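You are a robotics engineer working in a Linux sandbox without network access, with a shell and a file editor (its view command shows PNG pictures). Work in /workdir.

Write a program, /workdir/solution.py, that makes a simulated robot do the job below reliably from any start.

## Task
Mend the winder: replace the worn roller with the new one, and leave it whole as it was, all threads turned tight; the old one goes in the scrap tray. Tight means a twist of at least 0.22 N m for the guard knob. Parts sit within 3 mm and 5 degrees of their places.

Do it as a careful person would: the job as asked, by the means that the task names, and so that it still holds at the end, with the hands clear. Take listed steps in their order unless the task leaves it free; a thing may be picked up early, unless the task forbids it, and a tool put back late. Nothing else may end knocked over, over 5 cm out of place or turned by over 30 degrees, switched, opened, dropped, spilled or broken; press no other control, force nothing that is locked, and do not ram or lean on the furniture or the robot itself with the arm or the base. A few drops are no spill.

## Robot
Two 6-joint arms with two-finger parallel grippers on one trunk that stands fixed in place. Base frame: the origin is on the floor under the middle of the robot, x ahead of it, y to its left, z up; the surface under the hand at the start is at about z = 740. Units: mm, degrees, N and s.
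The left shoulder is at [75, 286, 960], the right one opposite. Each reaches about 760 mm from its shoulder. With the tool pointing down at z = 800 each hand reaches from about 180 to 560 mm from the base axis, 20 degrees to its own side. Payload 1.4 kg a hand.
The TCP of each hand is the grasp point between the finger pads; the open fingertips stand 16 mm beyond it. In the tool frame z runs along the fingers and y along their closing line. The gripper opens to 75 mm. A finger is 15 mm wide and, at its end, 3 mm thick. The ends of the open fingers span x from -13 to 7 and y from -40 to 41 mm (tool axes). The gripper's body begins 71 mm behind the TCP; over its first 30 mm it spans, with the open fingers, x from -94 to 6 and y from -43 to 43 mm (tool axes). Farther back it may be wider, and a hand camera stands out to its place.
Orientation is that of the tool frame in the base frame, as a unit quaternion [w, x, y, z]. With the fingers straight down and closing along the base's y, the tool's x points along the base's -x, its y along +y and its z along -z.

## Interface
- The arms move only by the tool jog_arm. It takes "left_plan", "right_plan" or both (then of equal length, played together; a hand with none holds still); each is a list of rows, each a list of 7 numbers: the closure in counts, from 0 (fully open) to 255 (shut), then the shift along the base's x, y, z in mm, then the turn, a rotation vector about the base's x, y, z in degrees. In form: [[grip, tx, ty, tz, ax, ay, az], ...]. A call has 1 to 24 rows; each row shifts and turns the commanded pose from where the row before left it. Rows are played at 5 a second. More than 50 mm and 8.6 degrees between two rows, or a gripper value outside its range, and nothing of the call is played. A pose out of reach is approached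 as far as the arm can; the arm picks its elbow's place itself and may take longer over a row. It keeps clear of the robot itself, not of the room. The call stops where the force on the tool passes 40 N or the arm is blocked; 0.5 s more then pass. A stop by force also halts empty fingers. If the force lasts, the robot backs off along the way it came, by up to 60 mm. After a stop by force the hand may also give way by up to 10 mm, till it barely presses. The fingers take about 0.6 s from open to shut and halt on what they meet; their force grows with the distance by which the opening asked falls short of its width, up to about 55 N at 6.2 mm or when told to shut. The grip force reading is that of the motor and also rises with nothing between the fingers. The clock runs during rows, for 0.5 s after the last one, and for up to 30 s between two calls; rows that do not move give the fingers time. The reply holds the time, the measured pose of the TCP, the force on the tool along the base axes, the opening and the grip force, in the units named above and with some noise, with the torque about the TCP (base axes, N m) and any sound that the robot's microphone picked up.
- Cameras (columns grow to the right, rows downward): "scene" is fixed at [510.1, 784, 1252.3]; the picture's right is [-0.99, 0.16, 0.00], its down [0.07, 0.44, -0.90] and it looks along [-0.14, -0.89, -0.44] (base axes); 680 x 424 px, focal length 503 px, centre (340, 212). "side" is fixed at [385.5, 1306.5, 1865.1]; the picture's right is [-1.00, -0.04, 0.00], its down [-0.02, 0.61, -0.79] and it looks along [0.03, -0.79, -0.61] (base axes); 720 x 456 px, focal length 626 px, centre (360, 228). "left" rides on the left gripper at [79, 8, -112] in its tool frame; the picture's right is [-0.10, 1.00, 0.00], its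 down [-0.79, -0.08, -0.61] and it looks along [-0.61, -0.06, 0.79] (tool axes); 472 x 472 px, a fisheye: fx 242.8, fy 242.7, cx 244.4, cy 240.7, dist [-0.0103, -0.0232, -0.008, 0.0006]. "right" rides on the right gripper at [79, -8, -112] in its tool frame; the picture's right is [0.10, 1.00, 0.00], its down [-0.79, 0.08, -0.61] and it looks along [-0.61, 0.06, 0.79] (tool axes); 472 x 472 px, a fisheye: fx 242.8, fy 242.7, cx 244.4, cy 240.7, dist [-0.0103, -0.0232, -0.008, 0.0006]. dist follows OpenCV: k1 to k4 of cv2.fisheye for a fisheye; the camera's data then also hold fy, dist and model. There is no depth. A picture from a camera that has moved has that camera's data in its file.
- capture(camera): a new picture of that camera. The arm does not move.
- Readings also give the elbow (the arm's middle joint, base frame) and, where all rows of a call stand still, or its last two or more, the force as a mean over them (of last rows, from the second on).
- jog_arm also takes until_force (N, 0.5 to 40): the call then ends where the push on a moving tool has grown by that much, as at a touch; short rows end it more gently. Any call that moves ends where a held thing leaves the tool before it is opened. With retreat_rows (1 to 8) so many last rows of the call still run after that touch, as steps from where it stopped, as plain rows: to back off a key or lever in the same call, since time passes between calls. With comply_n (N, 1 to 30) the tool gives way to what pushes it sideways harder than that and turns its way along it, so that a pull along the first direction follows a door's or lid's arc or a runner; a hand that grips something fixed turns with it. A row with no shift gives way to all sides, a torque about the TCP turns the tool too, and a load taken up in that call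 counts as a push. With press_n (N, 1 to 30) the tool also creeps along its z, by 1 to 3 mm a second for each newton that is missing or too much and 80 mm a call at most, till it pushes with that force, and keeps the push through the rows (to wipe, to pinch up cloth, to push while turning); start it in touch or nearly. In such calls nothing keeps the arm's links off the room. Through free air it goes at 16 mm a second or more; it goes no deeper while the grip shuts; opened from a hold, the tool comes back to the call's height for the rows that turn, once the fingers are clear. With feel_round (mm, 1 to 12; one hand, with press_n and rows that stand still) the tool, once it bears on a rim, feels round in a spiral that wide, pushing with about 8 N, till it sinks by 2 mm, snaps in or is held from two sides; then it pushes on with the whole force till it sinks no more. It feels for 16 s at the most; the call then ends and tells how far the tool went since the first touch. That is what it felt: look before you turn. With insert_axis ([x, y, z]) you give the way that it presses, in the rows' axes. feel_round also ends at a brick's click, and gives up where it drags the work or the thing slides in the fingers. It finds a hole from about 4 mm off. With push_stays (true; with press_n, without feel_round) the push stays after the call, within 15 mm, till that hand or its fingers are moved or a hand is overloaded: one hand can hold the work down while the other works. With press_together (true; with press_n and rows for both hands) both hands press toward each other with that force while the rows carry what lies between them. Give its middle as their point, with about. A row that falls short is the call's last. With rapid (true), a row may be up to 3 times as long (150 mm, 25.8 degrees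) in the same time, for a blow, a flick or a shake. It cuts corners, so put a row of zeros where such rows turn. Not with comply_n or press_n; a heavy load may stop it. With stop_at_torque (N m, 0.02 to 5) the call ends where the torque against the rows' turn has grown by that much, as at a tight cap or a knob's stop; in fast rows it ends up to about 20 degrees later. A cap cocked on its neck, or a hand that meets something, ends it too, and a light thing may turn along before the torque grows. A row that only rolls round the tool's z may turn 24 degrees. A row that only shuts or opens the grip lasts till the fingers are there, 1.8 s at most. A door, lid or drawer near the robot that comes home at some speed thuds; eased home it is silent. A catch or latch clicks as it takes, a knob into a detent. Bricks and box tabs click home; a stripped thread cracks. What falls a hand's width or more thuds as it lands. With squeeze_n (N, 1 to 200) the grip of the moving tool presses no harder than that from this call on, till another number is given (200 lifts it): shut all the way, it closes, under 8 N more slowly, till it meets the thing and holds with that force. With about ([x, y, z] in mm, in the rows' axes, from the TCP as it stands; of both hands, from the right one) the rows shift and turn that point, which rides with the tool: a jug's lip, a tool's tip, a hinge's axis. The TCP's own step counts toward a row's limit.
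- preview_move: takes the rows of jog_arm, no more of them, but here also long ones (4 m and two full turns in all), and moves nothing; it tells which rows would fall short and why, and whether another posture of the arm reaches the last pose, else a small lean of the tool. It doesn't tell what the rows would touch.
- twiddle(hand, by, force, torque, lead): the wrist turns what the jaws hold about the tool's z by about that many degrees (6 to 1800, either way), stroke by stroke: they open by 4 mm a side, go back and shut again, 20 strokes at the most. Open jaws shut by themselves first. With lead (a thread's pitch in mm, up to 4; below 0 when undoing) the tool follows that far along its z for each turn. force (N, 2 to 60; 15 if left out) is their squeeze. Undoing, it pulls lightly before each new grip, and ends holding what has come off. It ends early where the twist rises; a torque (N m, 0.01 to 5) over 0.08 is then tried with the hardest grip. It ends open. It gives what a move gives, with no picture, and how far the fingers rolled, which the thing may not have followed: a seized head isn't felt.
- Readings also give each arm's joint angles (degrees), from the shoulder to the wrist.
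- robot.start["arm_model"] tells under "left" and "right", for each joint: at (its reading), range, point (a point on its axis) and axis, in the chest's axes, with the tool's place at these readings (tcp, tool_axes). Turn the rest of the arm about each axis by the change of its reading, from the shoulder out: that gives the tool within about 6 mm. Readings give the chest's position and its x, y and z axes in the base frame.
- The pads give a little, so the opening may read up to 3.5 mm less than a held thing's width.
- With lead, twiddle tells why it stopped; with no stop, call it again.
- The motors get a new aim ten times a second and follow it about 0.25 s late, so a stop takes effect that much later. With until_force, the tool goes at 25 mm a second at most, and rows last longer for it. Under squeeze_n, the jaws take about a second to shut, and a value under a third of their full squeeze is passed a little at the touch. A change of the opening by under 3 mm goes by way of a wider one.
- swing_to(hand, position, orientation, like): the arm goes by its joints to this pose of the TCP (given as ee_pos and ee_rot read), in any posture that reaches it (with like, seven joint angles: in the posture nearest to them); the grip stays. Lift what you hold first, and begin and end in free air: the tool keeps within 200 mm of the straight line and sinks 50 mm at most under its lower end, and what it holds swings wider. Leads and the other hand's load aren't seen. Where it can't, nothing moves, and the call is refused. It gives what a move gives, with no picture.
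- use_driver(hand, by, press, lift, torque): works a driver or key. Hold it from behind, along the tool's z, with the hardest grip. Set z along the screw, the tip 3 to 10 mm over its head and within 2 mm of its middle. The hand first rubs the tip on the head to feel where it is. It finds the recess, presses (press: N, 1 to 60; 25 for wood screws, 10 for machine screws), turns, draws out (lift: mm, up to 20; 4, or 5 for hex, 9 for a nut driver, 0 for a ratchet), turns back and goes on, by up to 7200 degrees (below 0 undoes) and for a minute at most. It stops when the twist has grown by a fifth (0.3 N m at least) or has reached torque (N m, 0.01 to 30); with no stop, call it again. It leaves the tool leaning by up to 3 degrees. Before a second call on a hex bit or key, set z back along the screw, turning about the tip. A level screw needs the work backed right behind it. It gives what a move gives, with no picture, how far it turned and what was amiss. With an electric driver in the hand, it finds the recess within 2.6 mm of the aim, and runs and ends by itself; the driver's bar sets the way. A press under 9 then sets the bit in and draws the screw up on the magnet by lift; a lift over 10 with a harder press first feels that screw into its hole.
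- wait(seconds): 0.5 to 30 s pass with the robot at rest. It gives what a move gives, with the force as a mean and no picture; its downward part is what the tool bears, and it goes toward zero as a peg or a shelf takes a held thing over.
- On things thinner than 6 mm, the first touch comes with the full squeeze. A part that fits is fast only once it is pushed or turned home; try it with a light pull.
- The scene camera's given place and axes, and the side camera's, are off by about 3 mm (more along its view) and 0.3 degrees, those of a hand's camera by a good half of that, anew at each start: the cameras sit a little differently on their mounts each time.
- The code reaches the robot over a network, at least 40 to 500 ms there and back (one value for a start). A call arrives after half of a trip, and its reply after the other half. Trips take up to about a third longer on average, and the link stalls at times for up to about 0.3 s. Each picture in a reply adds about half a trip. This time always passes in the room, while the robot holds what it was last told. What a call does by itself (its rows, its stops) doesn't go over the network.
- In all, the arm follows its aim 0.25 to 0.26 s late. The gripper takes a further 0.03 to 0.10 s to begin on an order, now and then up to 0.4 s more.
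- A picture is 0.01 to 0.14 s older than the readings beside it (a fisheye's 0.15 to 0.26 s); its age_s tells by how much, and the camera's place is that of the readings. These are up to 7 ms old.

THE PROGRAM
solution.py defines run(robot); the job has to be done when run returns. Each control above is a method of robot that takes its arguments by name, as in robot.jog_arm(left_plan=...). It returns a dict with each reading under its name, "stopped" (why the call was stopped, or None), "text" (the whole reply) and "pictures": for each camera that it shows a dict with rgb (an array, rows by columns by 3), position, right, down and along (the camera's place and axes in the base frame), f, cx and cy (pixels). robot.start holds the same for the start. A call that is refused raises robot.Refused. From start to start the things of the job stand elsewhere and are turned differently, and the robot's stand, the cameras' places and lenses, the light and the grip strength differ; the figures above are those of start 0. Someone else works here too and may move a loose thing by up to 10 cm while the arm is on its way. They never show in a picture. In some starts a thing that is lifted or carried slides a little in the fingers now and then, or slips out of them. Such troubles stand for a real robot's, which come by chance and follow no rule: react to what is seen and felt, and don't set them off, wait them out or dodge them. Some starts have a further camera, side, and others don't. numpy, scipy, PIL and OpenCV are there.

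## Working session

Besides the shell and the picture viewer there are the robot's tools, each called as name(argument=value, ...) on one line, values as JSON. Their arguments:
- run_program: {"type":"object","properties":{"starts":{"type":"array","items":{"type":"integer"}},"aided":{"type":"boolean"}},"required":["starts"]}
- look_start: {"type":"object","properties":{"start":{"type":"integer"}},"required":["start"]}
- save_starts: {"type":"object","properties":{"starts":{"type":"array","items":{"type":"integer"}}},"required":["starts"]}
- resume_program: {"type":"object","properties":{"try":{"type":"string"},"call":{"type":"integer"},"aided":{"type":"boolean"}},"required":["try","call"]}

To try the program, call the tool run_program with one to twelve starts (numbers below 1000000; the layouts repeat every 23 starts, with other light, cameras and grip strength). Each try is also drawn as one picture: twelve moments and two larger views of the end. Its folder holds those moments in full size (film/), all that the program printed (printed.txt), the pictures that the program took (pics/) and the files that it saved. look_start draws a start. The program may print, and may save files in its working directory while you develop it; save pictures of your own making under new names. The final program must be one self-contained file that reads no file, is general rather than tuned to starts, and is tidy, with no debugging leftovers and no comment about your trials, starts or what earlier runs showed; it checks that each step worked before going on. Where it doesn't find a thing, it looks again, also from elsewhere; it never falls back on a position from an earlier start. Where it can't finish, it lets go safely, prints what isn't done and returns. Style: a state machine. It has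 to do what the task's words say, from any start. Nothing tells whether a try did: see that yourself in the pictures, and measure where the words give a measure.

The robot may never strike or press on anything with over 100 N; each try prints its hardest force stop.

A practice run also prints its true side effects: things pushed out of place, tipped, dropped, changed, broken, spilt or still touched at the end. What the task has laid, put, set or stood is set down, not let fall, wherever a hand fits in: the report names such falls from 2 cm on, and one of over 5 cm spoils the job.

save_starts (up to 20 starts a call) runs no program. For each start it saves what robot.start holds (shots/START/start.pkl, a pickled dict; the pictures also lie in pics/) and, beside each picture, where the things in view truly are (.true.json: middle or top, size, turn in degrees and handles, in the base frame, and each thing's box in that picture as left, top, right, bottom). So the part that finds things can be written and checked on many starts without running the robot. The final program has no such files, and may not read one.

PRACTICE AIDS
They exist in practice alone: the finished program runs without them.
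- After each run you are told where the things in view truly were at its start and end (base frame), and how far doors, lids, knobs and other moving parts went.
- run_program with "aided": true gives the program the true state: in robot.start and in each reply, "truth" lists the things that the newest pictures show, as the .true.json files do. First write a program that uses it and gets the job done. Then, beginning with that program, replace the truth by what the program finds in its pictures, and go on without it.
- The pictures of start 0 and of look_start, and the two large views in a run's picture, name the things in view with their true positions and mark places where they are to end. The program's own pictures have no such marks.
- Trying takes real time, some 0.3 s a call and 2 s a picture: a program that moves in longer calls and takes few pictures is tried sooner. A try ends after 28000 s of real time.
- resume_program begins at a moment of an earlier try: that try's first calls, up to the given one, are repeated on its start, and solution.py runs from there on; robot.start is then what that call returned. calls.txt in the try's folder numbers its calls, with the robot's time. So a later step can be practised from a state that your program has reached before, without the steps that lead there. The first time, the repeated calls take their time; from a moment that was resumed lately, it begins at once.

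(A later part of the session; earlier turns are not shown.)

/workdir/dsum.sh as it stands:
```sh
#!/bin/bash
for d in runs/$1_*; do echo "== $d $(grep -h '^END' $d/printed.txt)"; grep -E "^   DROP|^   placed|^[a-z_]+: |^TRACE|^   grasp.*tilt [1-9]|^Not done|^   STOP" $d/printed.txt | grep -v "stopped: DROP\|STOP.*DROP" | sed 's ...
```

```bash
cd /workdir && ls && ls src old | head -80 && wc -l src/*.py && ./dsum.sh 033 | head -150
```

```text
build.sh
dsum.sh
final.sh
last.sh
old
pics
runs
shots
solution.py
src
start0
sum.sh
tmp
old:
dev1.py
final_032.py
src1
src_018
src_023
src_024
src_028
src_030
src_031
src_032

src:
a_head.py
b_view.py
c_winder.py
d_arm.py
e_bench.py
f_job.py
  129 src/a_head.py
  159 src/b_view.py
  360 src/c_winder.py
  356 src/d_arm.py
  440 src/e_bench.py
  342 src/f_job.py
 1786 total
== runs/033_start0 END call 146 t 327.4
 DROP guard knob call 89 at [-56. -43. 133.]
 placed [((0.86), ([-18., -60., 101.]), 90), ((0.87), ([-19., -62., 103.]), 82)]
take_off_knob: no hand can get at the guard knob
 placed [((0.92), ([-20., -63., 105.]), 0), ((0.88), ([-20., -63., 104.]), 15)]
take_off_knob: no hand can get at the guard knob
 placed [((0.92), ([-20., -63., 105.]), 0), ((0.88), ([-20., -63., 104.]), 6)]
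take_off_knob: no hand can get at the guard knob
 placed [((0.92), ([-20., -63., 105.]), 0), ((0.89), ([-20., -63., 104.]), 5)]
take_off_knob: no hand can get at the guard knob
 placed [((0.92), ([-20., -63., 105.]), 0), ((0.89), ([-20., -63., 104.]), 42)]
take_off_knob: no hand can get at the guard knob
Not done: take off knob, take off guard, take off collar, take off worn roller, scrap worn roller, fit new roller, fit collar, fit guard, fit knob, tighten knob, inspect
== runs/033_start1 END call 574 t 1165.2
 DROP guard knob call 93 at [-87. -76. 131.]
 placed [((0.89), ([-171., -90., 16.]), 90), ((0.83), ([-171., -90., 20.]), 82)]
 placed [((0.93), ([-170., -90., 16.]), 90), ((0.89), ([-170., -90., 17.]), 90)]
 DROP guard call 129 at [-51. -60. 138.]
 placed [((0.61), ([-85., -32., 2.]), 0), ((0.8), ([-90., -39., 29.]), 28)]
 placed [((0.48), ([-72., -32., 6.]), 0), ((0.79), ([-90., -38., 31.]), 27)]
 grasp guard 0.34 [ 2.05 -2.62 -0. 0. 0. -3.14] lean 10 tilt 27 gap 35.7
 DROP worn roller call 201 at [-73. 53. 123.]
 placed [((0.67), ([-45., 30., 62.]), 90), ((0.63), ([-45., 29., 62.]), 85)]
 grasp worn roller 0.57 [ 0.85 0.98 -0. -0. -0. 1.59] lean 50 tilt 90 gap 42.9
 DROP worn roller call 250 at [-112. 104. 122.]
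 placed [((0.9), ([-132., 100., 12.]), 0), ((0.86), ([-132., 100., 13.]), 2)]
 DROP new roller call 298 at [-26. -30. 126.]
 placed [((0.78), ([ -6., -145., 16.]), 0), ((0.75), ([ -6., -146., 18.]), 3)]
== runs/033_start11 END call 265 t 697.1
 DROP guard knob call 98 at [-130. -55. 123.]
 placed [(0, ([-0., -0., 21.]), 0), (0, ([-0., -0., 21.]), 0)]
take_off_knob: the guard knob is nowhere to be seen
 placed [(0, ([-0., -0., 21.]), 0), ((0.32), ([ 4., 272., 34.]), 23)]
take_off_knob: the guard knob is nowhere to be seen
Not done: take off knob, take off guard, take off collar, take off worn roller, scrap worn roller, fit new roller, fit collar, fit guard, fit knob, tighten knob, inspect
== runs/033_start16 END call 410 t 815.7
 DROP collar call 134 at [-20. 8. 115.]
 DROP worn roller call 198 at [-130. 83. 126.]
 placed [((0.89), ([-124., 86., 12.]), 0), ((0.85), ([-124., 86., 14.]), 1)]
 DROP new roller call 245 at [-22. 10. 124.]
 DROP collar call 267 at [-120. 41. 97.]
 placed [((0.71), ([-122., 27., 7.]), 0), ((0.66), ([-123., 28., 10.]), 77)]
 DROP guard call 317 at [ -91. -266. 53.]
 placed [((0.98), ([ -96., -299., 2.]), 0), (0, ([ 0., -28., 3.]), 0)]
 DROP guard knob call 377 at [-110. -49. 94.]
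 placed [((0.95), ([-116., -63., 20.]), 0), ((0.9), ([-117., -63., 21.]), 46)]
TRACE File "solution.py", line 1859, in run | File "solution.py", line 1893, in MAIN | File "solution.py", line 1775, in run | File "solution.py", line 1844, in g
== runs/033_start2 END call 254 t 604.1
 DROP guard knob call 88 at [-72. -79. 132.]
 placed [(0, ([-0., -0., 21.]), 0), (0, ([-0., -0., 21.]), 0)]
take_off_knob: the guard knob is nowhere to be seen
 placed [(0, ([-0., -0., 21.]), 0), ((0.31), ([ 1., 287., 10.]), 23)]
take_off_knob: the guard knob is nowhere to be seen
Not done: take off knob, take off guard, take off collar, take off worn roller, scrap worn roller, fit new roller, fit collar, fit guard, fit knob, tighten knob, inspect
== runs/033_start3 END call 140 t 330.4
 DROP guard knob call 89 at [-18. -69. 141.]
 placed [((0.93), ([-17., -63., 105.]), 0), ((0.89), ([-17., -64., 106.]), 43)]
take_off_knob: no hand can get at the guard knob
 placed [((0.92), ([-17., -64., 105.]), 0), ((0.88), ([-17., -64., 106.]), 36)]
take_off_knob: no hand can get at the guard knob
 placed [((0.91), ([-17., -64., 105.]), 0), ((0.87), ([-17., -64., 105.]), 6)]
take_off_knob: no hand can get at the guard knob
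 placed [((0.9), ([-17., -64., 105.]), 0), ((0.86), ([-17., -64., 105.]), 7)]
take_off_knob: no hand can get at the guard knob
 placed [((0.91), ([-17., -64., 105.]), 0), ((0.88), ([-17., -64., 105.]), 7)]
take_off_knob: no hand can get at the guard knob
Not done: take off knob, take off guard, take off collar, take off worn roller, scrap worn roller, fit new roller, fit collar, fit guard, fit knob, tighten knob, inspect
== runs/033_start6 END call 412 t 819.8
 DROP guard knob call 92 at [-154. -48. 87.]
 placed [((0.95), ([-124., -49., 20.]), 0), ((0.93), ([-124., -49., 19.]), 12)]
 DROP collar call 136 at [-137. 28. 95.]
 placed [((0.45), ([ 49., -215., 10.]), 90), ((0.38), ([ -11., -164., 49.]), 96)]
 placed [((0.66), ([-58., 23., 50.]), 90), ((0.78), ([-57., 24., 48.]), 3)]
 DROP new roller call 244 at [-56. -74. 130.]
 placed [((0.89), ([ 37., -262., 12.]), 0), (0, ([ 0., 0., 13.]), 0)]
 placed [((0.94), ([ 37., -262., 12.]), 0), ((0.91), ([ 37., -261., 11.]), 1)]
 DROP guard call 341 at [-31. 8. 142.]
 placed [((0.47), ([123., -28., 2.]), 0), ((0.59), ([ 9., -26., 94.]), 6)]
fit_guard: the guard is not between the fingers
 placed [((0.93), ([121., -27., 2.]), 0), ((0.89), ([120., -27., 4.]), 3)]
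 placed [((0.91), ([127., -24., 2.]), 0), ((0.91), ([124., -24., 8.]), 4)]
fit_guard: no hand can get at the guard
== runs/033_start9 END call 540 t 1164.7
 DROP guard call 113 at [ -92. -274. 88.]
 placed [((0.95), ([ -72., -269., 2.]), 0), (0, ([ 0., -28., 3.]), 0)]
 DROP worn roller call 157 at [-70. 51. 109.]
 placed [((0.78), ([-129., 38., 12.]), 0), ((0.86), ([-131., 38., 18.]), 20)]
 grasp worn roller 0.59 [-0.04 -0.06 -0. 0. 0. 0. ] lean 20 tilt 20 gap 43.4
 DROP worn roller call 202 at [-26. 222. 128.]
 placed [((0.8), ([-121., 151., 12.]), 0), ((0.77), ([-121., 151., 11.]), 4)]
 placed [((0.89), ([-121., 151., 12.]), 0), ((0.86), ([-121., 151., 12.]), 2)]
 DROP new roller call 258 at [-15. 2. 130.]
 placed [((0.8), ([-101., -12., 22.]), 90), ((0.72), ([-101., -11., 23.]), 92)]
 placed [((0.83), ([-101., -12., 22.]), 90), ((0.76), ([-101., -12., 22.]), 92)]
 grasp new roller 0.26 [-4.34 -1.54 -0. 0. 0. -0.54] lean 60 tilt 90 gap 43.3
 DROP guard call 379 at [ -13. -180. 124.]
 placed [((0.74), ([ -59., -255., 2.]), 0), (0, ([ 0., -28., 3.]), 0)]
```

```bash
cd /workdir && cat src/a_head.py src/b_view.py
```

```text
"""Mend the coil winder: swap the worn feed roller for the new one.

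All places are in the winder's frame: the origin lies on the table midway between the two
roller pins, x points away from the robot, y towards the wire spool, z up. Units: mm, degrees.
"""
import copy
import functools
import itertools

import cv2
import numpy as np
from scipy.spatial.transform import Rotation

UP = np.array([0.0, 0.0, 1.0])
TABLE_HEIGHT = 740.0

# The winder's dimensions: boxes are (low corner, high corner).
TABLE_BOX = ((-1000, -1000, -50), (1000, 1000, 0))
PLATE_BOX = ((-70, -210, 0), (70, 190, 4))
BLOCK_BOX = ((-60, -100, 4), (60, 100, 40))
MANDREL_BOX = ((-67, -150, 50), (30, -140, 60))
UNDER_MANDREL = ((-67, -150, 0), (30, -140, 50))
FITTINGS = (
    MANDREL_BOX,
    ((29, -166, 4), (56, -124, 71)),     # the mandrel's post
    ((-10, -65, 40), (10, -45, 93)),     # the knob's post and stud
    ((-27, -5, 40), (-18, 5, 87)),       # the roller's pin
    ((0, -22, 40), (45, 22, 67)),        # the idler
    ((12, -10, 40), (33, 10, 87)),       # its collar and pin
    ((-7, 48, 40), (7, 86, 63)),         # the wire guide
    ((-29, 105, 4), (29, 187, 88)),      # the spool
)
WORK_AREA = ((-190, -620, 0), (190, 450, 130))
PIN_TOP, STUD_TOP = 87.0, 93.0
THREAD_PITCH = 1.25


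class Trouble(Exception):
    """A step that cannot be finished."""


# ---------------------------------------------------------------- geometry

def vec(*values):
    return np.array(values, float)


def norm(v):
    return float(np.linalg.norm(v))


def turn(rotvec):
    """The rotation matrix of a rotation vector in degrees."""
    return Rotation.from_rotvec(np.radians(rotvec)).as_matrix()


def rotvec(matrix):
    return Rotation.from_matrix(matrix).as_rotvec(degrees=True)


def nearest_rotation(matrix):
    u, _, v = np.linalg.svd(matrix)
    return u @ v


class Pose:
    """A rigid placement: position p and axes R."""

    def __init__(self, p, R=None):
        self.p = np.array(p, float)
        self.R = np.eye(3) if R is None else R

    def __mul__(self, other):
        return Pose(self.at(other.p), self.R @ other.R)

    def at(self, points):
        return np.asarray(points, float) @ self.R.T + self.p

    def inverse(self):
        return Pose(-self.R.T @ self.p, self.R.T)

    def shifted(self, shift):
        return Pose(self.p + shift, self.R)

    def nudged(self, step):
        """Shifted by step[:3] and turned about its own origin by step[3:]."""
        return Pose(self.p + step[:3], turn(step[3:6]) @ self.R)

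    def to(self, other):
        """The step that nudges this pose onto the other."""
        return np.r_[other.p - self.p, rotvec(other.R @ self.R.T)]


def pointing_down(position, yaw=0.0, lean=0.0):
    """The tool with its fingers down, turned by yaw, its tips swung away from its camera by lean."""
    return Pose(position, turn([0, 0, yaw]) @ turn([0, -lean, 0]) @ np.diag([-1.0, 1.0, -1.0]))


def standing(position, yaw=0.0):
    return Pose(position, turn([0, 0, yaw]))


def tilt_of(pose):
    return float(np.degrees(np.arccos(np.clip(pose.R[2, 2], -1, 1))))


def yaw_of(pose):
    return float(np.degrees(np.arctan2(-pose.R[0, 1], pose.R[1, 1])))


def cheapest(options, surcharge):
    """The least cost and its option, of (cost, option) pairs; the surcharge is reckoned only where it can matter."""
    best = (np.inf, None)
    for cost, option in sorted(options, key=lambda pair: pair[0]):
        if cost >= best[0]:
            break
        cost += surcharge(option)
        if cost < best[0]:
            best = (cost, option)
    return best


def clearance(points, boxes):
    """The least distance from any of the points to any of the boxes; below 0 inside one."""
    boxes = np.array(boxes, float)
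    beyond = np.maximum(boxes[:, 0] - points[:, None], points[:, None] - boxes[:, 1])
    return float((np.linalg.norm(np.maximum(beyond, 0), axis=2) + np.minimum(beyond.max(axis=2), 0)).min())


# ---------------------------------------------------------------- pictures

class View:
    """One picture with its camera. `told` is the camera's pose as read, `pose` the best estimate."""

    def __init__(self, picture):
        axes = np.array([picture["right"], picture["down"], picture["along"]], float).T
        self.told = self.pose = Pose(picture["position"], nearest_rotation(axes))
        self.focal = vec(picture["f"], picture.get("fy", picture["f"]))
        self.centre = vec(picture["cx"], picture["cy"])
        self.dist = np.array(picture["dist"], float) if "dist" in picture else None
        self.rgb = np.array(picture["rgb"], np.float32, order="C")
        self.gain = self._balance()

    def _balance(self):
        """Channel gains that bring the beige table, which fills much of a picture, to one colour."""
        pixels = self.rgb[::3, ::3].reshape(-1, 3)
        r, g, b = pixels.T
        total = r + g + b + 1e-3
        beige = (total > 180) & (r < 245) & (abs(r - g) < 0.07 * total)
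        beige &= (g - b > 0.035 * total) & (g - b < 0.17 * total)
        if beige.sum() < 200:
            return np.ones(3, np.float32)
        return (vec(160, 150, 118) / np.median(pixels[beige], axis=0)).astype(np.float32)

    def placed(self, pose):
        view = copy.copy(self)
        view.pose = pose
        return view

    def black_out(self, points):
        """Hide whatever lies within the outline of these points."""
        hull = cv2.convexHull(self.pixels(points).round().astype(np.int32))
        cv2.fillConvexPoly(self.rgb, hull, (0, 0, 0))
        cv2.polylines(self.rgb, [hull], True, (0, 0, 0), 5)

    def _stretch(self, angle):
        a2, k = angle * angle, self.dist
        return 1 + a2 * (k[0] + a2 * (k[1] + a2 * (k[2] + a2 * k[3])))

    def pixels(self, points):
        c = (np.asarray(points, float) - self.pose.p) @ self.pose.R
        if self.dist is None:
            return self.centre + self.focal * c[..., :2] / np.maximum(c[..., 2:], 1e-3)
        radius = np.linalg.norm(c[..., :2], axis=-1, keepdims=True) + 1e-9
        angle = np.minimum(np.arctan2(radius, c[..., 2:]), 1.35)
        return self.centre + self.focal * c[..., :2] * angle * self._stretch(angle) / radius

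    def rays(self, pixels):
        xy = (np.asarray(pixels, float) - self.centre) / self.focal
        radius = np.linalg.norm(xy, axis=-1, keepdims=True) + 1e-9
        angle = np.arctan(radius)
        if self.dist is not None:
            for _ in range(8):
                angle = np.minimum(radius / self._stretch(angle), 1.35)
        return np.concatenate([np.sin(angle) * xy / radius, np.cos(angle)], axis=-1) @ self.pose.R.T

    def on_level(self, pixels, z):
        rays = self.rays(pixels)
        return self.pose.p + rays * (z - self.pose.p[2]) / np.minimum(rays[..., 2:], -1e-3)

    def colours(self, pixels):
        """Balanced colours at a 2-D array of pixels; black outside the picture."""
        return cv2.remap(self.rgb, pixels.astype(np.float32), None, cv2.INTER_LINEAR) * self.gain

    def plan(self, xs, ys, z):
        """The colours of the level z seen from above, rows along x and columns along y."""
        x, y = np.meshgrid(xs, ys, indexing="ij")
        return self.colours(self.pixels(np.stack([x, y, np.full(x.shape, float(z))], axis=-1)))


def shares(colours):
    total = colours.sum(axis=-1) + 1e-3
    return colours[..., 0] / total, colours[..., 1] / total, colours[..., 2] / total, total / 3


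def is_green(colours):
    r, g, b, light = shares(colours)
    return (g - r > 0.09) & (g > b - 0.01) & (light > 12)


def is_yellow(colours):
    r, g, b, light = shares(colours)
    return (b < 0.21) & (g > 0.62 * r) & (g < r) & (light > 25)


def is_orange(colours):
    r, g, b, light = shares(colours)
    return (b < 0.2) & (g <= 0.65 * r) & (g - b > 0.3 * (r - g)) & (light > 25)


def is_red(colours):
    r, g, b, light = shares(colours)
    return (g < 0.65 * r) & (g - b < 0.25 * (r - g)) & (light > 15)


def is_brown(colours):
    r, g, b, light = shares(colours)
    return (light > 15) & (light < 85) & (r - g > 0.035) & (g > 0.6 * r) & (g - b < 0.085)


def is_pale(colours):
    r, g, b, light = shares(colours)
    return (light > 58) & (abs(g - r) < 0.035) & ((r + g) / 2 - b < 0.065)


def is_seen(colours):
    return colours.sum(axis=-1) > 30


def is_table(colours):
    r, g, b, light = shares(colours)
    return (light > 68) & (abs(g - r) < 0.06) & (g - b < 0.15)


def is_ground(colours):
    return is_green(colours) | is_table(colours) & ~is_pale(colours)


def find_edges(view, outline, inside, outside, reach):
    """Look across a projected outline for the step from an `inside` to an `outside` colour.

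    The outline holds points, their tangents and their outward directions. Returns the points that
    have such a step within `reach` pixels, the steps' pixels, and the outline's normals there.
    """
    points, tangent, away = outline
    here = view.pixels(points)
    along = view.pixels(points + 0.5 * tangent) - here
    normal = along[:, ::-1] * (1, -1) / (np.linalg.norm(along, axis=1, keepdims=True) + 1e-9)
    normal *= np.where(((view.pixels(points + 0.5 * away) - here) * normal).sum(axis=1) < 0, -1, 1)[:, None]
    half, pitch = 10, 0.25
    offsets = np.arange(-reach - half * pitch, reach + half * pitch + 0.01, pitch)
    profile = view.colours(here[:, None] + normal[:, None] * offsets[:, None])
    before, after = profile[:, :-2 * half], profile[:, 2 * half:]
    contrast = after - before
    contrast /= np.linalg.norm(contrast, axis=-1, keepdims=True) + 1e-3
    slope = ((profile[:, half + 2:-half + 2] - profile[:, half - 2:-half - 2]) * contrast).sum(axis=-1)
    slope *= inside(before) & outside(after)
    best, rows = slope.argmax(axis=1), np.arange(len(points))
    window = profile[rows[:, None], best[:, None] + np.arange(2 * half + 1)]
    level = (window * contrast[rows, best][:, None]).sum(axis=-1)
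    rise = np.clip(np.diff(level, axis=1)[:, half - 6:half + 6], 0, None) ** 2
    middle = (rise * np.arange(-5.5, 6)).sum(axis=1) / (rise.sum(axis=1) + 1e-6)
    found = offsets[best + half] + middle * pitch
    good = slope[rows, best] > 6
    return points[good], (here + normal * found[:, None])[good], normal[good]


def hidden(eye, points, boxes, margin=0.0):
    """Which points have one of the boxes between them and the eye."""
    sight = eye - points + 1e-9
    blocked = np.zeros(len(points), bool)
    for low, high in boxes:
        t0, t1 = (vec(*low) - margin - points) / sight, (vec(*high) + margin - points) / sight
        enter, leave = np.minimum(t0, t1).max(axis=1), np.maximum(t0, t1).min(axis=1)
        blocked |= (enter < leave) & (leave > 0) & (enter < 1)
    return blocked
```

```bash
cd /workdir && cat src/c_winder.py
```

```text
def fit_edges(misfit_at, reaches, doubt, rough=0.35):
    """Find the step that lays a model's outline on a picture's edges.

    `misfit_at(step, reach)` looks for edges about the model moved by the step and returns a function
    that gives their distances in pixels for any step. `doubt` is the step's covariance beforehand.
    Returns the step, its covariance, and the number of edge points that agree with it.
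    """
    size, prior = len(doubt), np.linalg.inv(doubt)
    step = np.zeros(size)
    for reach in reaches:
        misfit = misfit_at(step, reach)
        residual = misfit(step)
        if len(residual) < 8:
            return np.zeros(size), doubt, 0
        jacobian = np.stack([misfit(step + 0.01 * e) - residual for e in np.eye(size)], axis=1) / 0.01
        scale = max(rough, reach / 5)
        for _ in range(5):
            weight = 1 / (1 + (residual / scale) ** 2) / (2 * scale) ** 2
            information = jacobian.T @ (weight[:, None] * jacobian) + prior
            step = step - np.linalg.solve(information, jacobian.T @ (weight * residual) + prior @ step)
            residual = misfit(step)
    return step, np.linalg.inv(information), int((abs(residual) < 2 * rough).sum())


def distances(view, points, pixels, normals):
    return ((view.pixels(points) - pixels) * normals).sum(axis=1)


# ---------------------------------------------------------------- shapes

class Wall:
    """An upright wall round a convex solid or a hole: points on its rim, and the ways that it faces."""

    def __init__(self, rim, away, foot, top):
        self.rim, self.away, self.foot, self.top = rim, away, foot, top
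        self.middle = self.points().mean(axis=0)

    @classmethod
    def round(cls, radius, foot, top, centre=(0, 0), hole=False):
        angles = np.linspace(0, 2 * np.pi, int(24 + 2 * radius), endpoint=False)
        spokes = np.c_[np.cos(angles), np.sin(angles), 0 * angles]
        return cls(vec(*centre, 0) + radius * spokes, -spokes if hole else spokes, foot, top)

    @classmethod
    def box(cls, low, high, spacing=3.0):
        corners = vec([low[0], low[1], 0], [high[0], low[1], 0], [high[0], high[1], 0], [low[0], high[1], 0])
        rim, away = [], []
        for a, b in zip(corners, np.roll(corners, -1, axis=0)):
            along = (b - a) / norm(b - a)
            steps = np.arange(3, norm(b - a) - 2.9, spacing)
            rim.append(a + np.outer(steps, along))
            away.append(np.tile(np.cross(along, UP), (len(steps), 1)))
        return cls(np.vstack(rim), np.vstack(away), low[2], high[2])

    def outline(self, eye):
        """The wall's silhouette from the eye: points, their tangents and their outward directions."""
        facing = ((eye - self.rim) * self.away).sum(axis=1) > 0
        upper, lower = facing != (eye[2] > self.top), facing != (eye[2] < self.foot)
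        away = np.vstack([self.away[upper], self.away[lower]])
        points = np.vstack([self.rim[upper] + self.top * UP, self.rim[lower] + self.foot * UP])
        return points, np.cross(UP, away), away

    def points(self):
        return np.vstack([self.rim + self.foot * UP, self.rim + self.top * UP])


class Part:
    """A loose thing. The origin of its frame lies under the place where it is gripped, level with its foot.

    Its `body` has the part's colour and its `marks` have another; `holes` add to its outline.
    `tilts` are the angles by which it can be tipped over and still rest; `play` is how far it can rise on its seat.
    """

    def __init__(self, name, colour, body, marks=(), holes=(), tilts=(0,), seat=None, play=0.0,
                 width=0.0, grip_height=0.0, weight=0.0, rough=0.4):
        self.name, self.colour, self.body, self.marks, self.holes = name, colour, body, marks, holes
        self.tilts, self.is_round = tilts, len(tilts) > 1
        self.seat, self.play = None if seat is None else Pose(seat), play
        self.width, self.grip_height, self.weight, self.rough = width, grip_height, weight, rough
        self.points = np.vstack([wall.points()[::2] for wall in (*body, *marks)])
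        self.middle, self.length = body[0].middle, self.points[:, 2].max()

    def outline(self, eye):
        return [np.vstack(column) for column in zip(*(wall.outline(eye) for wall in (self.body[0], *self.holes)))]

    def box(self, place):
        points = place.at(self.points)
        return points.min(axis=0), points.max(axis=0)

    @functools.cache
    def rest(self, tilt):
        """The part's pose when it rests on the origin, tipped over by this angle."""
        axes = turn([0, tilt, 0])
        return Pose([-axes[0, 2] * self.middle[2], 0, -(self.points @ axes[2]).min()], axes)

    def stances(self, place):
        """Each way to face the part: a frame on the ground under it, and the part's tilt in that frame."""
        if not self.is_round:
            return [(place, 0)]
        tilt, heading = 5 * round(tilt_of(place) / 5), np.degrees(np.arctan2(place.R[1, 2], place.R[0, 2]))
        if tilt > 90 and 180 not in self.tilts:
            tilt, heading = 180 - tilt, heading + 180
        level, ways = 180 * (tilt > 90), []
        if abs(tilt - level) <= 25:
            ways += [(yaw, signed) for yaw in range(-120, 121, 10) for signed in {level, -level}]
        if abs(tilt - level) > 10:
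            ways += [(heading, tilt), (heading + 180, -tilt)]
        if tilt > 45 and 180 not in self.tilts:
            ways += [(heading, tilt - 180), (heading + 180, 180 - tilt)]
        return [(standing(place.at(self.middle) - self.rest(signed).at(self.middle), yaw), signed)
                for yaw, signed in ways]

    def attitudes(self):
        """Axes, some 25 degrees apart, in which the part may lie when it leans on something."""
        if self.is_round:
            return [turn([0, 0, heading]) @ turn([0, tilt, 0]) for tilt in np.arange(0, self.tilts[-1] + 1, 22.5)
                    for heading in np.arange(0, 360, 25 / max(np.sin(np.radians(tilt)), 0.01))]
        return [turn([x, y, 0]) @ turn([0, 0, yaw]) for x in (-25, 0, 25) for y in (-50, -25, 0, 25, 50)
                for yaw in range(0, 360, 20)]

    @functools.cache
    def hold(self, lean, tilt=0, higher=0, yaw=0):
        """The part's pose in the tool frame when it is gripped at this lean and yaw, so much higher than is best."""
        rest, axes = self.rest(tilt), pointing_down(UP, yaw, lean).R
        height = rest.at(self.middle)[2] if tilt else min(self.grip_height + higher, self.length - 1)
        height = max(height, 3 + ((PAD - FINGERTIP) @ axes[2]).max())
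        along = rest.at(self.length / 2 * UP)[0] if yaw else 0
        return Pose(vec(along, 0, height) - axes @ PAD, axes).inverse() * rest

    def width_in(self, held):
        return self.length - 0.8 if is_end_on(held) else self.width


def is_end_on(held):
    return abs(held.R[1, 2]) > 0.7


def lean_of(held):
    """The tool's lean at which a part that is held like this stands upright."""
    return 90.0 if is_end_on(held) else float(np.degrees(np.arctan2(-held.R[0, 2], -held.R[2, 2])))


PAD = vec(-2, 0, 8)                                # the middle of the pads, and their lower corners, in the tool frame
FINGERTIP = vec((5, 0, 16), (-13, 0, 16))
PLATE = Wall.box(*PLATE_BOX)
BLOCK = Wall.box((-58.4, -98.5, 4), (58.4, 98.5, 39), 2.0)    # less its rounded edges
TYRE, HUB = [Wall.round(22, 0, 24)], [Wall.round(11, 0, 0), Wall.round(11, 24, 24)]

KNOB = Part("guard knob", is_red, [Wall.round(16.3, 14, 26)], [Wall.round(9.5, 0, 14)], tilts=(0, 90, 180),
            seat=(0, -55, 85), play=8, width=32.6, grip_height=14, rough=0.9)
GUARD = Part("guard", is_yellow, [Wall.box((-38, -78, 0), (38, 22, 4)), Wall.box((-4, -18, 4), (4, 18, 24))],
             holes=[Wall.round(5.6, 1.5, 4, centre, hole=True) for centre in ((-22.5, -6), (0, -61))],
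             seat=(0, 6, 81), width=35.5, grip_height=15, weight=2.0)
COLLAR = Part("collar", is_pale, [Wall.round(10, 0, 14)], tilts=(0, 90),
              seat=(-22.5, 0, 67), width=18.7, grip_height=11.5)
WORN_ROLLER = Part("worn roller", is_brown, TYRE, HUB, tilts=(0, 90),
                   seat=(-22.5, 0, 43), width=43.2, grip_height=15, rough=0.7)
NEW_ROLLER = Part("new roller", is_orange, TYRE, HUB, [Wall.round(11, 24, 24, hole=True)], tilts=(0, 90),
                  seat=(-22.5, 0, 43), width=43.2, grip_height=13)
TRAY = Part("scrap tray", is_red, [Wall.box((-75, -55, 0), (75, 55, 28), 5.0)], rough=0.7)
TRAY_FLOOR = 4.0


# ---------------------------------------------------------------- finding things

def spot_winder(view):
    """The winder's rough pose in the base frame, from its green plate; None if it is not in view."""
    pitch = 5.0
    xs, ys = np.arange(0, 900, pitch), np.arange(-750, 750, pitch)
    colours = view.placed(view.told).plan(xs, ys, TABLE_HEIGHT + 15)
    evidence = (1.0 * is_green(colours) + 0.5 * is_yellow(colours) - 0.7 * is_table(colours)).astype(np.float32)
    grid = np.stack(np.meshgrid(*[np.arange(-250, 251, pitch)] * 2, indexing="ij"), axis=-1)
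    best = (0.25, None)
    for yaw in range(-60, 61, 3):
        local = grid @ turn([0, 0, yaw])[:2, :2]
        beyond = np.maximum(PLATE_BOX[0][:2] - local, local - PLATE_BOX[1][:2]).max(axis=-1)
        shape = ((beyond < 0) - 0.6 * ((beyond > 0) & (beyond < 30))).astype(np.float32)
        score = cv2.filter2D(evidence, -1, shape / (beyond < 0).sum(), borderType=cv2.BORDER_CONSTANT)
        i, j = np.unravel_index(score.argmax(), score.shape)
        if score[i, j] > best[0]:
            best = (score[i, j], standing([xs[i], ys[j], TABLE_HEIGHT], yaw))
    return best[1]


def plate_edges(view, reach):
    """The edges at which the green plate, and the block on it, stand out against the table."""
    eye = view.pose.p
    plate, block = PLATE.outline(eye), BLOCK.outline(eye)
    behind = view.on_level(view.pixels(block[0]), PLATE_BOX[1][2])[:, :2]
    over_table = np.maximum(PLATE_BOX[0][:2] - behind, behind - PLATE_BOX[1][:2]).max(axis=1) > 3
    outline = [np.vstack(column) for column in zip(plate, block)]
    in_sight = np.r_[~hidden(eye, plate[0], [BLOCK_BOX], 1.5), over_table] & ~hidden(eye, outline[0], FITTINGS, 1.5)
    return find_edges(view, [column[in_sight] for column in outline], is_green, is_table, reach)


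def behind_block(view, points):
    return hidden(view.pose.p, np.atleast_2d(points), [BLOCK_BOX], 2.0)


def in_sight(view, points):
    return is_seen(view.colours(view.pixels(points)[None]))[0] & ~behind_block(view, points)


def fit_part(views, part, place, spread, reaches=(8, 4, 2, 2)):
    """Move a part's place, by about `spread` at most, onto its outline in these pictures.

    Returns the better place, and the share of the outline in sight that agrees with it.
    """
    def seen_from(view, step):
        return view.placed(place.nudged(step).inverse() * view.pose)

    def outline_in(view, step):
        outline = part.outline(seen_from(view, step).pose.p)
        return outline, in_sight(view, place.nudged(step).at(outline[0]))

    def edges_in(view, step, reach):
        outline, shown = outline_in(view, step)
        shown |= not shown.any()
        return find_edges(seen_from(view, step), [column[shown] for column in outline], part.colour,
                          lambda colours: is_seen(colours) & ~part.colour(colours), reach)

    def misfit_at(step, reach):
        found = [(view, edges_in(view, step, reach)) for view in views]
        return lambda trial: np.concatenate([distances(seen_from(view, trial), *edges) for view, edges in found])

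    step, _, agreeing = fit_edges(misfit_at, reaches, np.diag(np.square(spread) + 1e-4), part.rough)
    shown = np.concatenate([outline_in(view, step)[1] for view in views])
    return place.nudged(step), agreeing / max(shown.sum(), 0.5 * shown.size)


def fit_resting(views, part, place):
    """The part's place, slid over its ground onto its outline in these pictures."""
    can_turn = not part.is_round or 45 < tilt_of(place) < 135
    return fit_part(views, part, place, vec(10, 10, 0, 0, 0, 10 * can_turn))


def likeness(view, part, place):
    """How well the picture shows the part at this place, from 0 to 1."""
    pixels = view.pixels(place.at(part.points))
    border = 0.1 * np.ptp(pixels, axis=0) + 2
    low, high = pixels.min(axis=0) - border, pixels.max(axis=0) + border
    pitch = (high - low).max() / 48
    grid = np.stack(np.meshgrid(*[np.arange(a, b, pitch) for a, b in zip(low, high)]), axis=-1)
    abreast = view.pose.p + norm(place.at(part.middle) - view.pose.p) * view.rays(grid.reshape(-1, 2))
    colours = view.colours(grid) * ~behind_block(view, abreast).reshape(*grid.shape[:2], 1)
    drawn = np.zeros(colours.shape[:2], np.uint8)
    for wall in sorted((*part.body, *part.marks), key=lambda wall: -norm(place.at(wall.middle) - view.pose.p)):
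        corners = ((view.pixels(place.at(wall.points())) - low) * 16 / pitch).astype(np.int32)
        cv2.fillConvexPoly(drawn, cv2.convexHull(corners), 1 if wall in part.body else 2, shift=4)
    coloured, seen = part.colour(colours), is_seen(colours)
    marked = seen & ~coloured & ~is_ground(colours)
    agreeing = ((drawn == 1) & coloured).sum() + ((drawn == 2) & marked).sum()
    return agreeing / max((((drawn > 0) | coloured) & seen).sum(), 0.75 * (drawn > 0).sum(), 1)


def rating(view, part, place, share):
    return 0.65 * likeness(view, part, place) + 0.35 * share


def is_on_seat(view, part):
    seat, wall = part.seat.shifted(part.play / 2 * UP), part.body[0]
    place, share = fit_part([view], part, seat, vec(2, 2, 1 + part.play / 2, 0, 0, 0))
    top = view.colours(view.pixels(place.at(wall.rim - 2 * wall.away + wall.top * UP))[None])
    coloured = part.colour(top).sum() / max(is_seen(top).sum(), 1)
    return rating(view, part, place, share) + coloured > 1.24 and norm(place.p - seat.p) < 5 + part.play / 2


def ground_under(point, grounds):
    """The height of the highest of these boxes under a point."""
    return max(high[2] for low, high in grounds if low[0] < point[0] < high[0] and low[1] < point[1] < high[1])


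def patches(view, part):
    """The pixels round each patch of the part's colour that could be a thing of its own."""
    mask = part.colour(cv2.GaussianBlur(view.rgb, (3, 3), 0) * view.gain).astype(np.uint8)
    mask = cv2.morphologyEx(mask, cv2.MORPH_OPEN, np.ones((3, 3)))
    contours, _ = cv2.findContours(mask, cv2.RETR_EXTERNAL, cv2.CHAIN_APPROX_NONE)
    for contour in contours:
        if cv2.contourArea(contour) > 40:
            pixels = contour[:, 0].astype(float)
            around = view.colours(1.5 * pixels[None] - 0.5 * pixels.mean(axis=0))
            if (is_ground(around) | is_red(around) | is_yellow(around)).mean() > 0.3:
                yield pixels


def guess_places(view, part, grounds):
    """The places on these grounds at which the part would make one of the picture's patches of its colour."""
    size = np.sort(np.ptp(part.points, axis=0))
    for pixels in patches(view, part):
        for level in {high[2] for _, high in grounds}:
            points = view.on_level(pixels, level + part.middle[2])
            centre, sides, angle = cv2.minAreaRect(points[:, :2].astype(np.float32))
            middle = vec(*centre, level + part.middle[2])[None]
            if not (0.55 * size[2] < max(sides) < 1.2 * size[2] + 45 and min(sides) > 0.35 * size[1]):
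                continue
            if clearance(middle, [WORK_AREA]) > 0 or ground_under(centre, grounds) != level:
                continue
            if hidden(view.pose.p, middle + 6 * UP, (BLOCK_BOX,) + FITTINGS)[0]:
                continue
            for tilt in part.tilts:
                rest = part.rest(tilt)
                spot = view.on_level(view.pixels(middle[0]), level + rest.at(part.middle)[2])
                yaws = angle + np.arange(0, 360, 90) if not part.is_round else range(0, 360, 20) if tilt == 90 else [0]
                for yaw in yaws:
                    place = standing([0, 0, level], yaw) * rest
                    yield place.shifted(spot - place.at(part.middle))


def spot_part(view, part, grounds, expected=None):
    """Where the part rests in this picture, or None."""
    guesses = sorted(guess_places(view, part, grounds), key=lambda place: -likeness(view, part, place))
    tries = [guess for tilt in part.tilts for guess in [g for g in guesses if abs(tilt_of(g) - tilt) < 45][:4]]
    best = (0.55, None)
    for guess in tries + [expected] * (expected is not None):
        place, share = fit_resting([view], part, guess)
        score = rating(view, part, place, share)
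        if expected is not None:
            moved = expected.to(place)
            score += 0.06 * (norm(moved[:3]) < 8 and norm(moved[3:]) < 25) - 0.001 * max(0, norm(moved[:3]) - 150)
        if score > best[0]:
            best = (score, place)
    return best[1]


def crossings(views, part):
    """The points at which patches of the part's colour in two of the pictures could be one thing."""
    sights = [(view.pose.p, view.rays(pixels.mean(axis=0))) for view in views for pixels in patches(view, part)]
    points = []
    for (eye, ray), (other_eye, other_ray) in itertools.combinations(sights, 2):
        lengths = np.linalg.lstsq(np.c_[ray, -other_ray], other_eye - eye, rcond=None)[0]
        ends = vec(eye + lengths[0] * ray, other_eye + lengths[1] * other_ray)
        point = ends.mean(axis=0)
        if norm(ends[0] - ends[1]) < 10 and clearance(ends, [WORK_AREA]) < 0 < clearance(ends, (BLOCK_BOX,) + FITTINGS):
            points += [point] * all(norm(point - other) > 5 for other in points)
    return points


def place_from(views, part, grounds):
    """Where the part is in pictures from several sides, whatever it may lean on; or None."""
    def showing(place):
        shown = [view for view in views if in_sight(view, place.at(part.points)).mean() > 0.6]
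        return shown * (len(shown) > 1)

    def likely(places, count):
        return sorted(places, key=lambda place: -sum(likeness(view, part, place) for view in views))[:count]

    def score(place):
        return np.mean([rating(view, part, *fit_part([view], part, place, np.ones(6), (3, 2)))
                        for view in showing(place)] or [0])

    level = [fit_resting(views, part, place)[0]
             for view in views for place in likely(guess_places(view, part, grounds), 3)]
    leaning = likely((Pose(point - axes @ part.middle, axes)
                      for point in crossings(views, part) for axes in part.attitudes()), 8)
    leaning = [fit_part(views, part, place, np.full(6, 12), (10, 8, 6, 4, 4, 3))[0] for place in leaning]
    scored = [(score(place) + 0.04, place) for place in level] + [(score(place), place) for place in leaning]
    print("   placed", [(round(s, 2), p.at(part.middle).round(), round(tilt_of(p))) for s, p in (max(scored[:len(level)] or [(0, Pose(UP))], key=lambda x: x[0]), max(scored[len(level):] or [(0, Pose(UP))], key=lambda x: x[0]))])
    return max([(0.5, None)] + scored, key=lambda pair: pair[0])[1]
```

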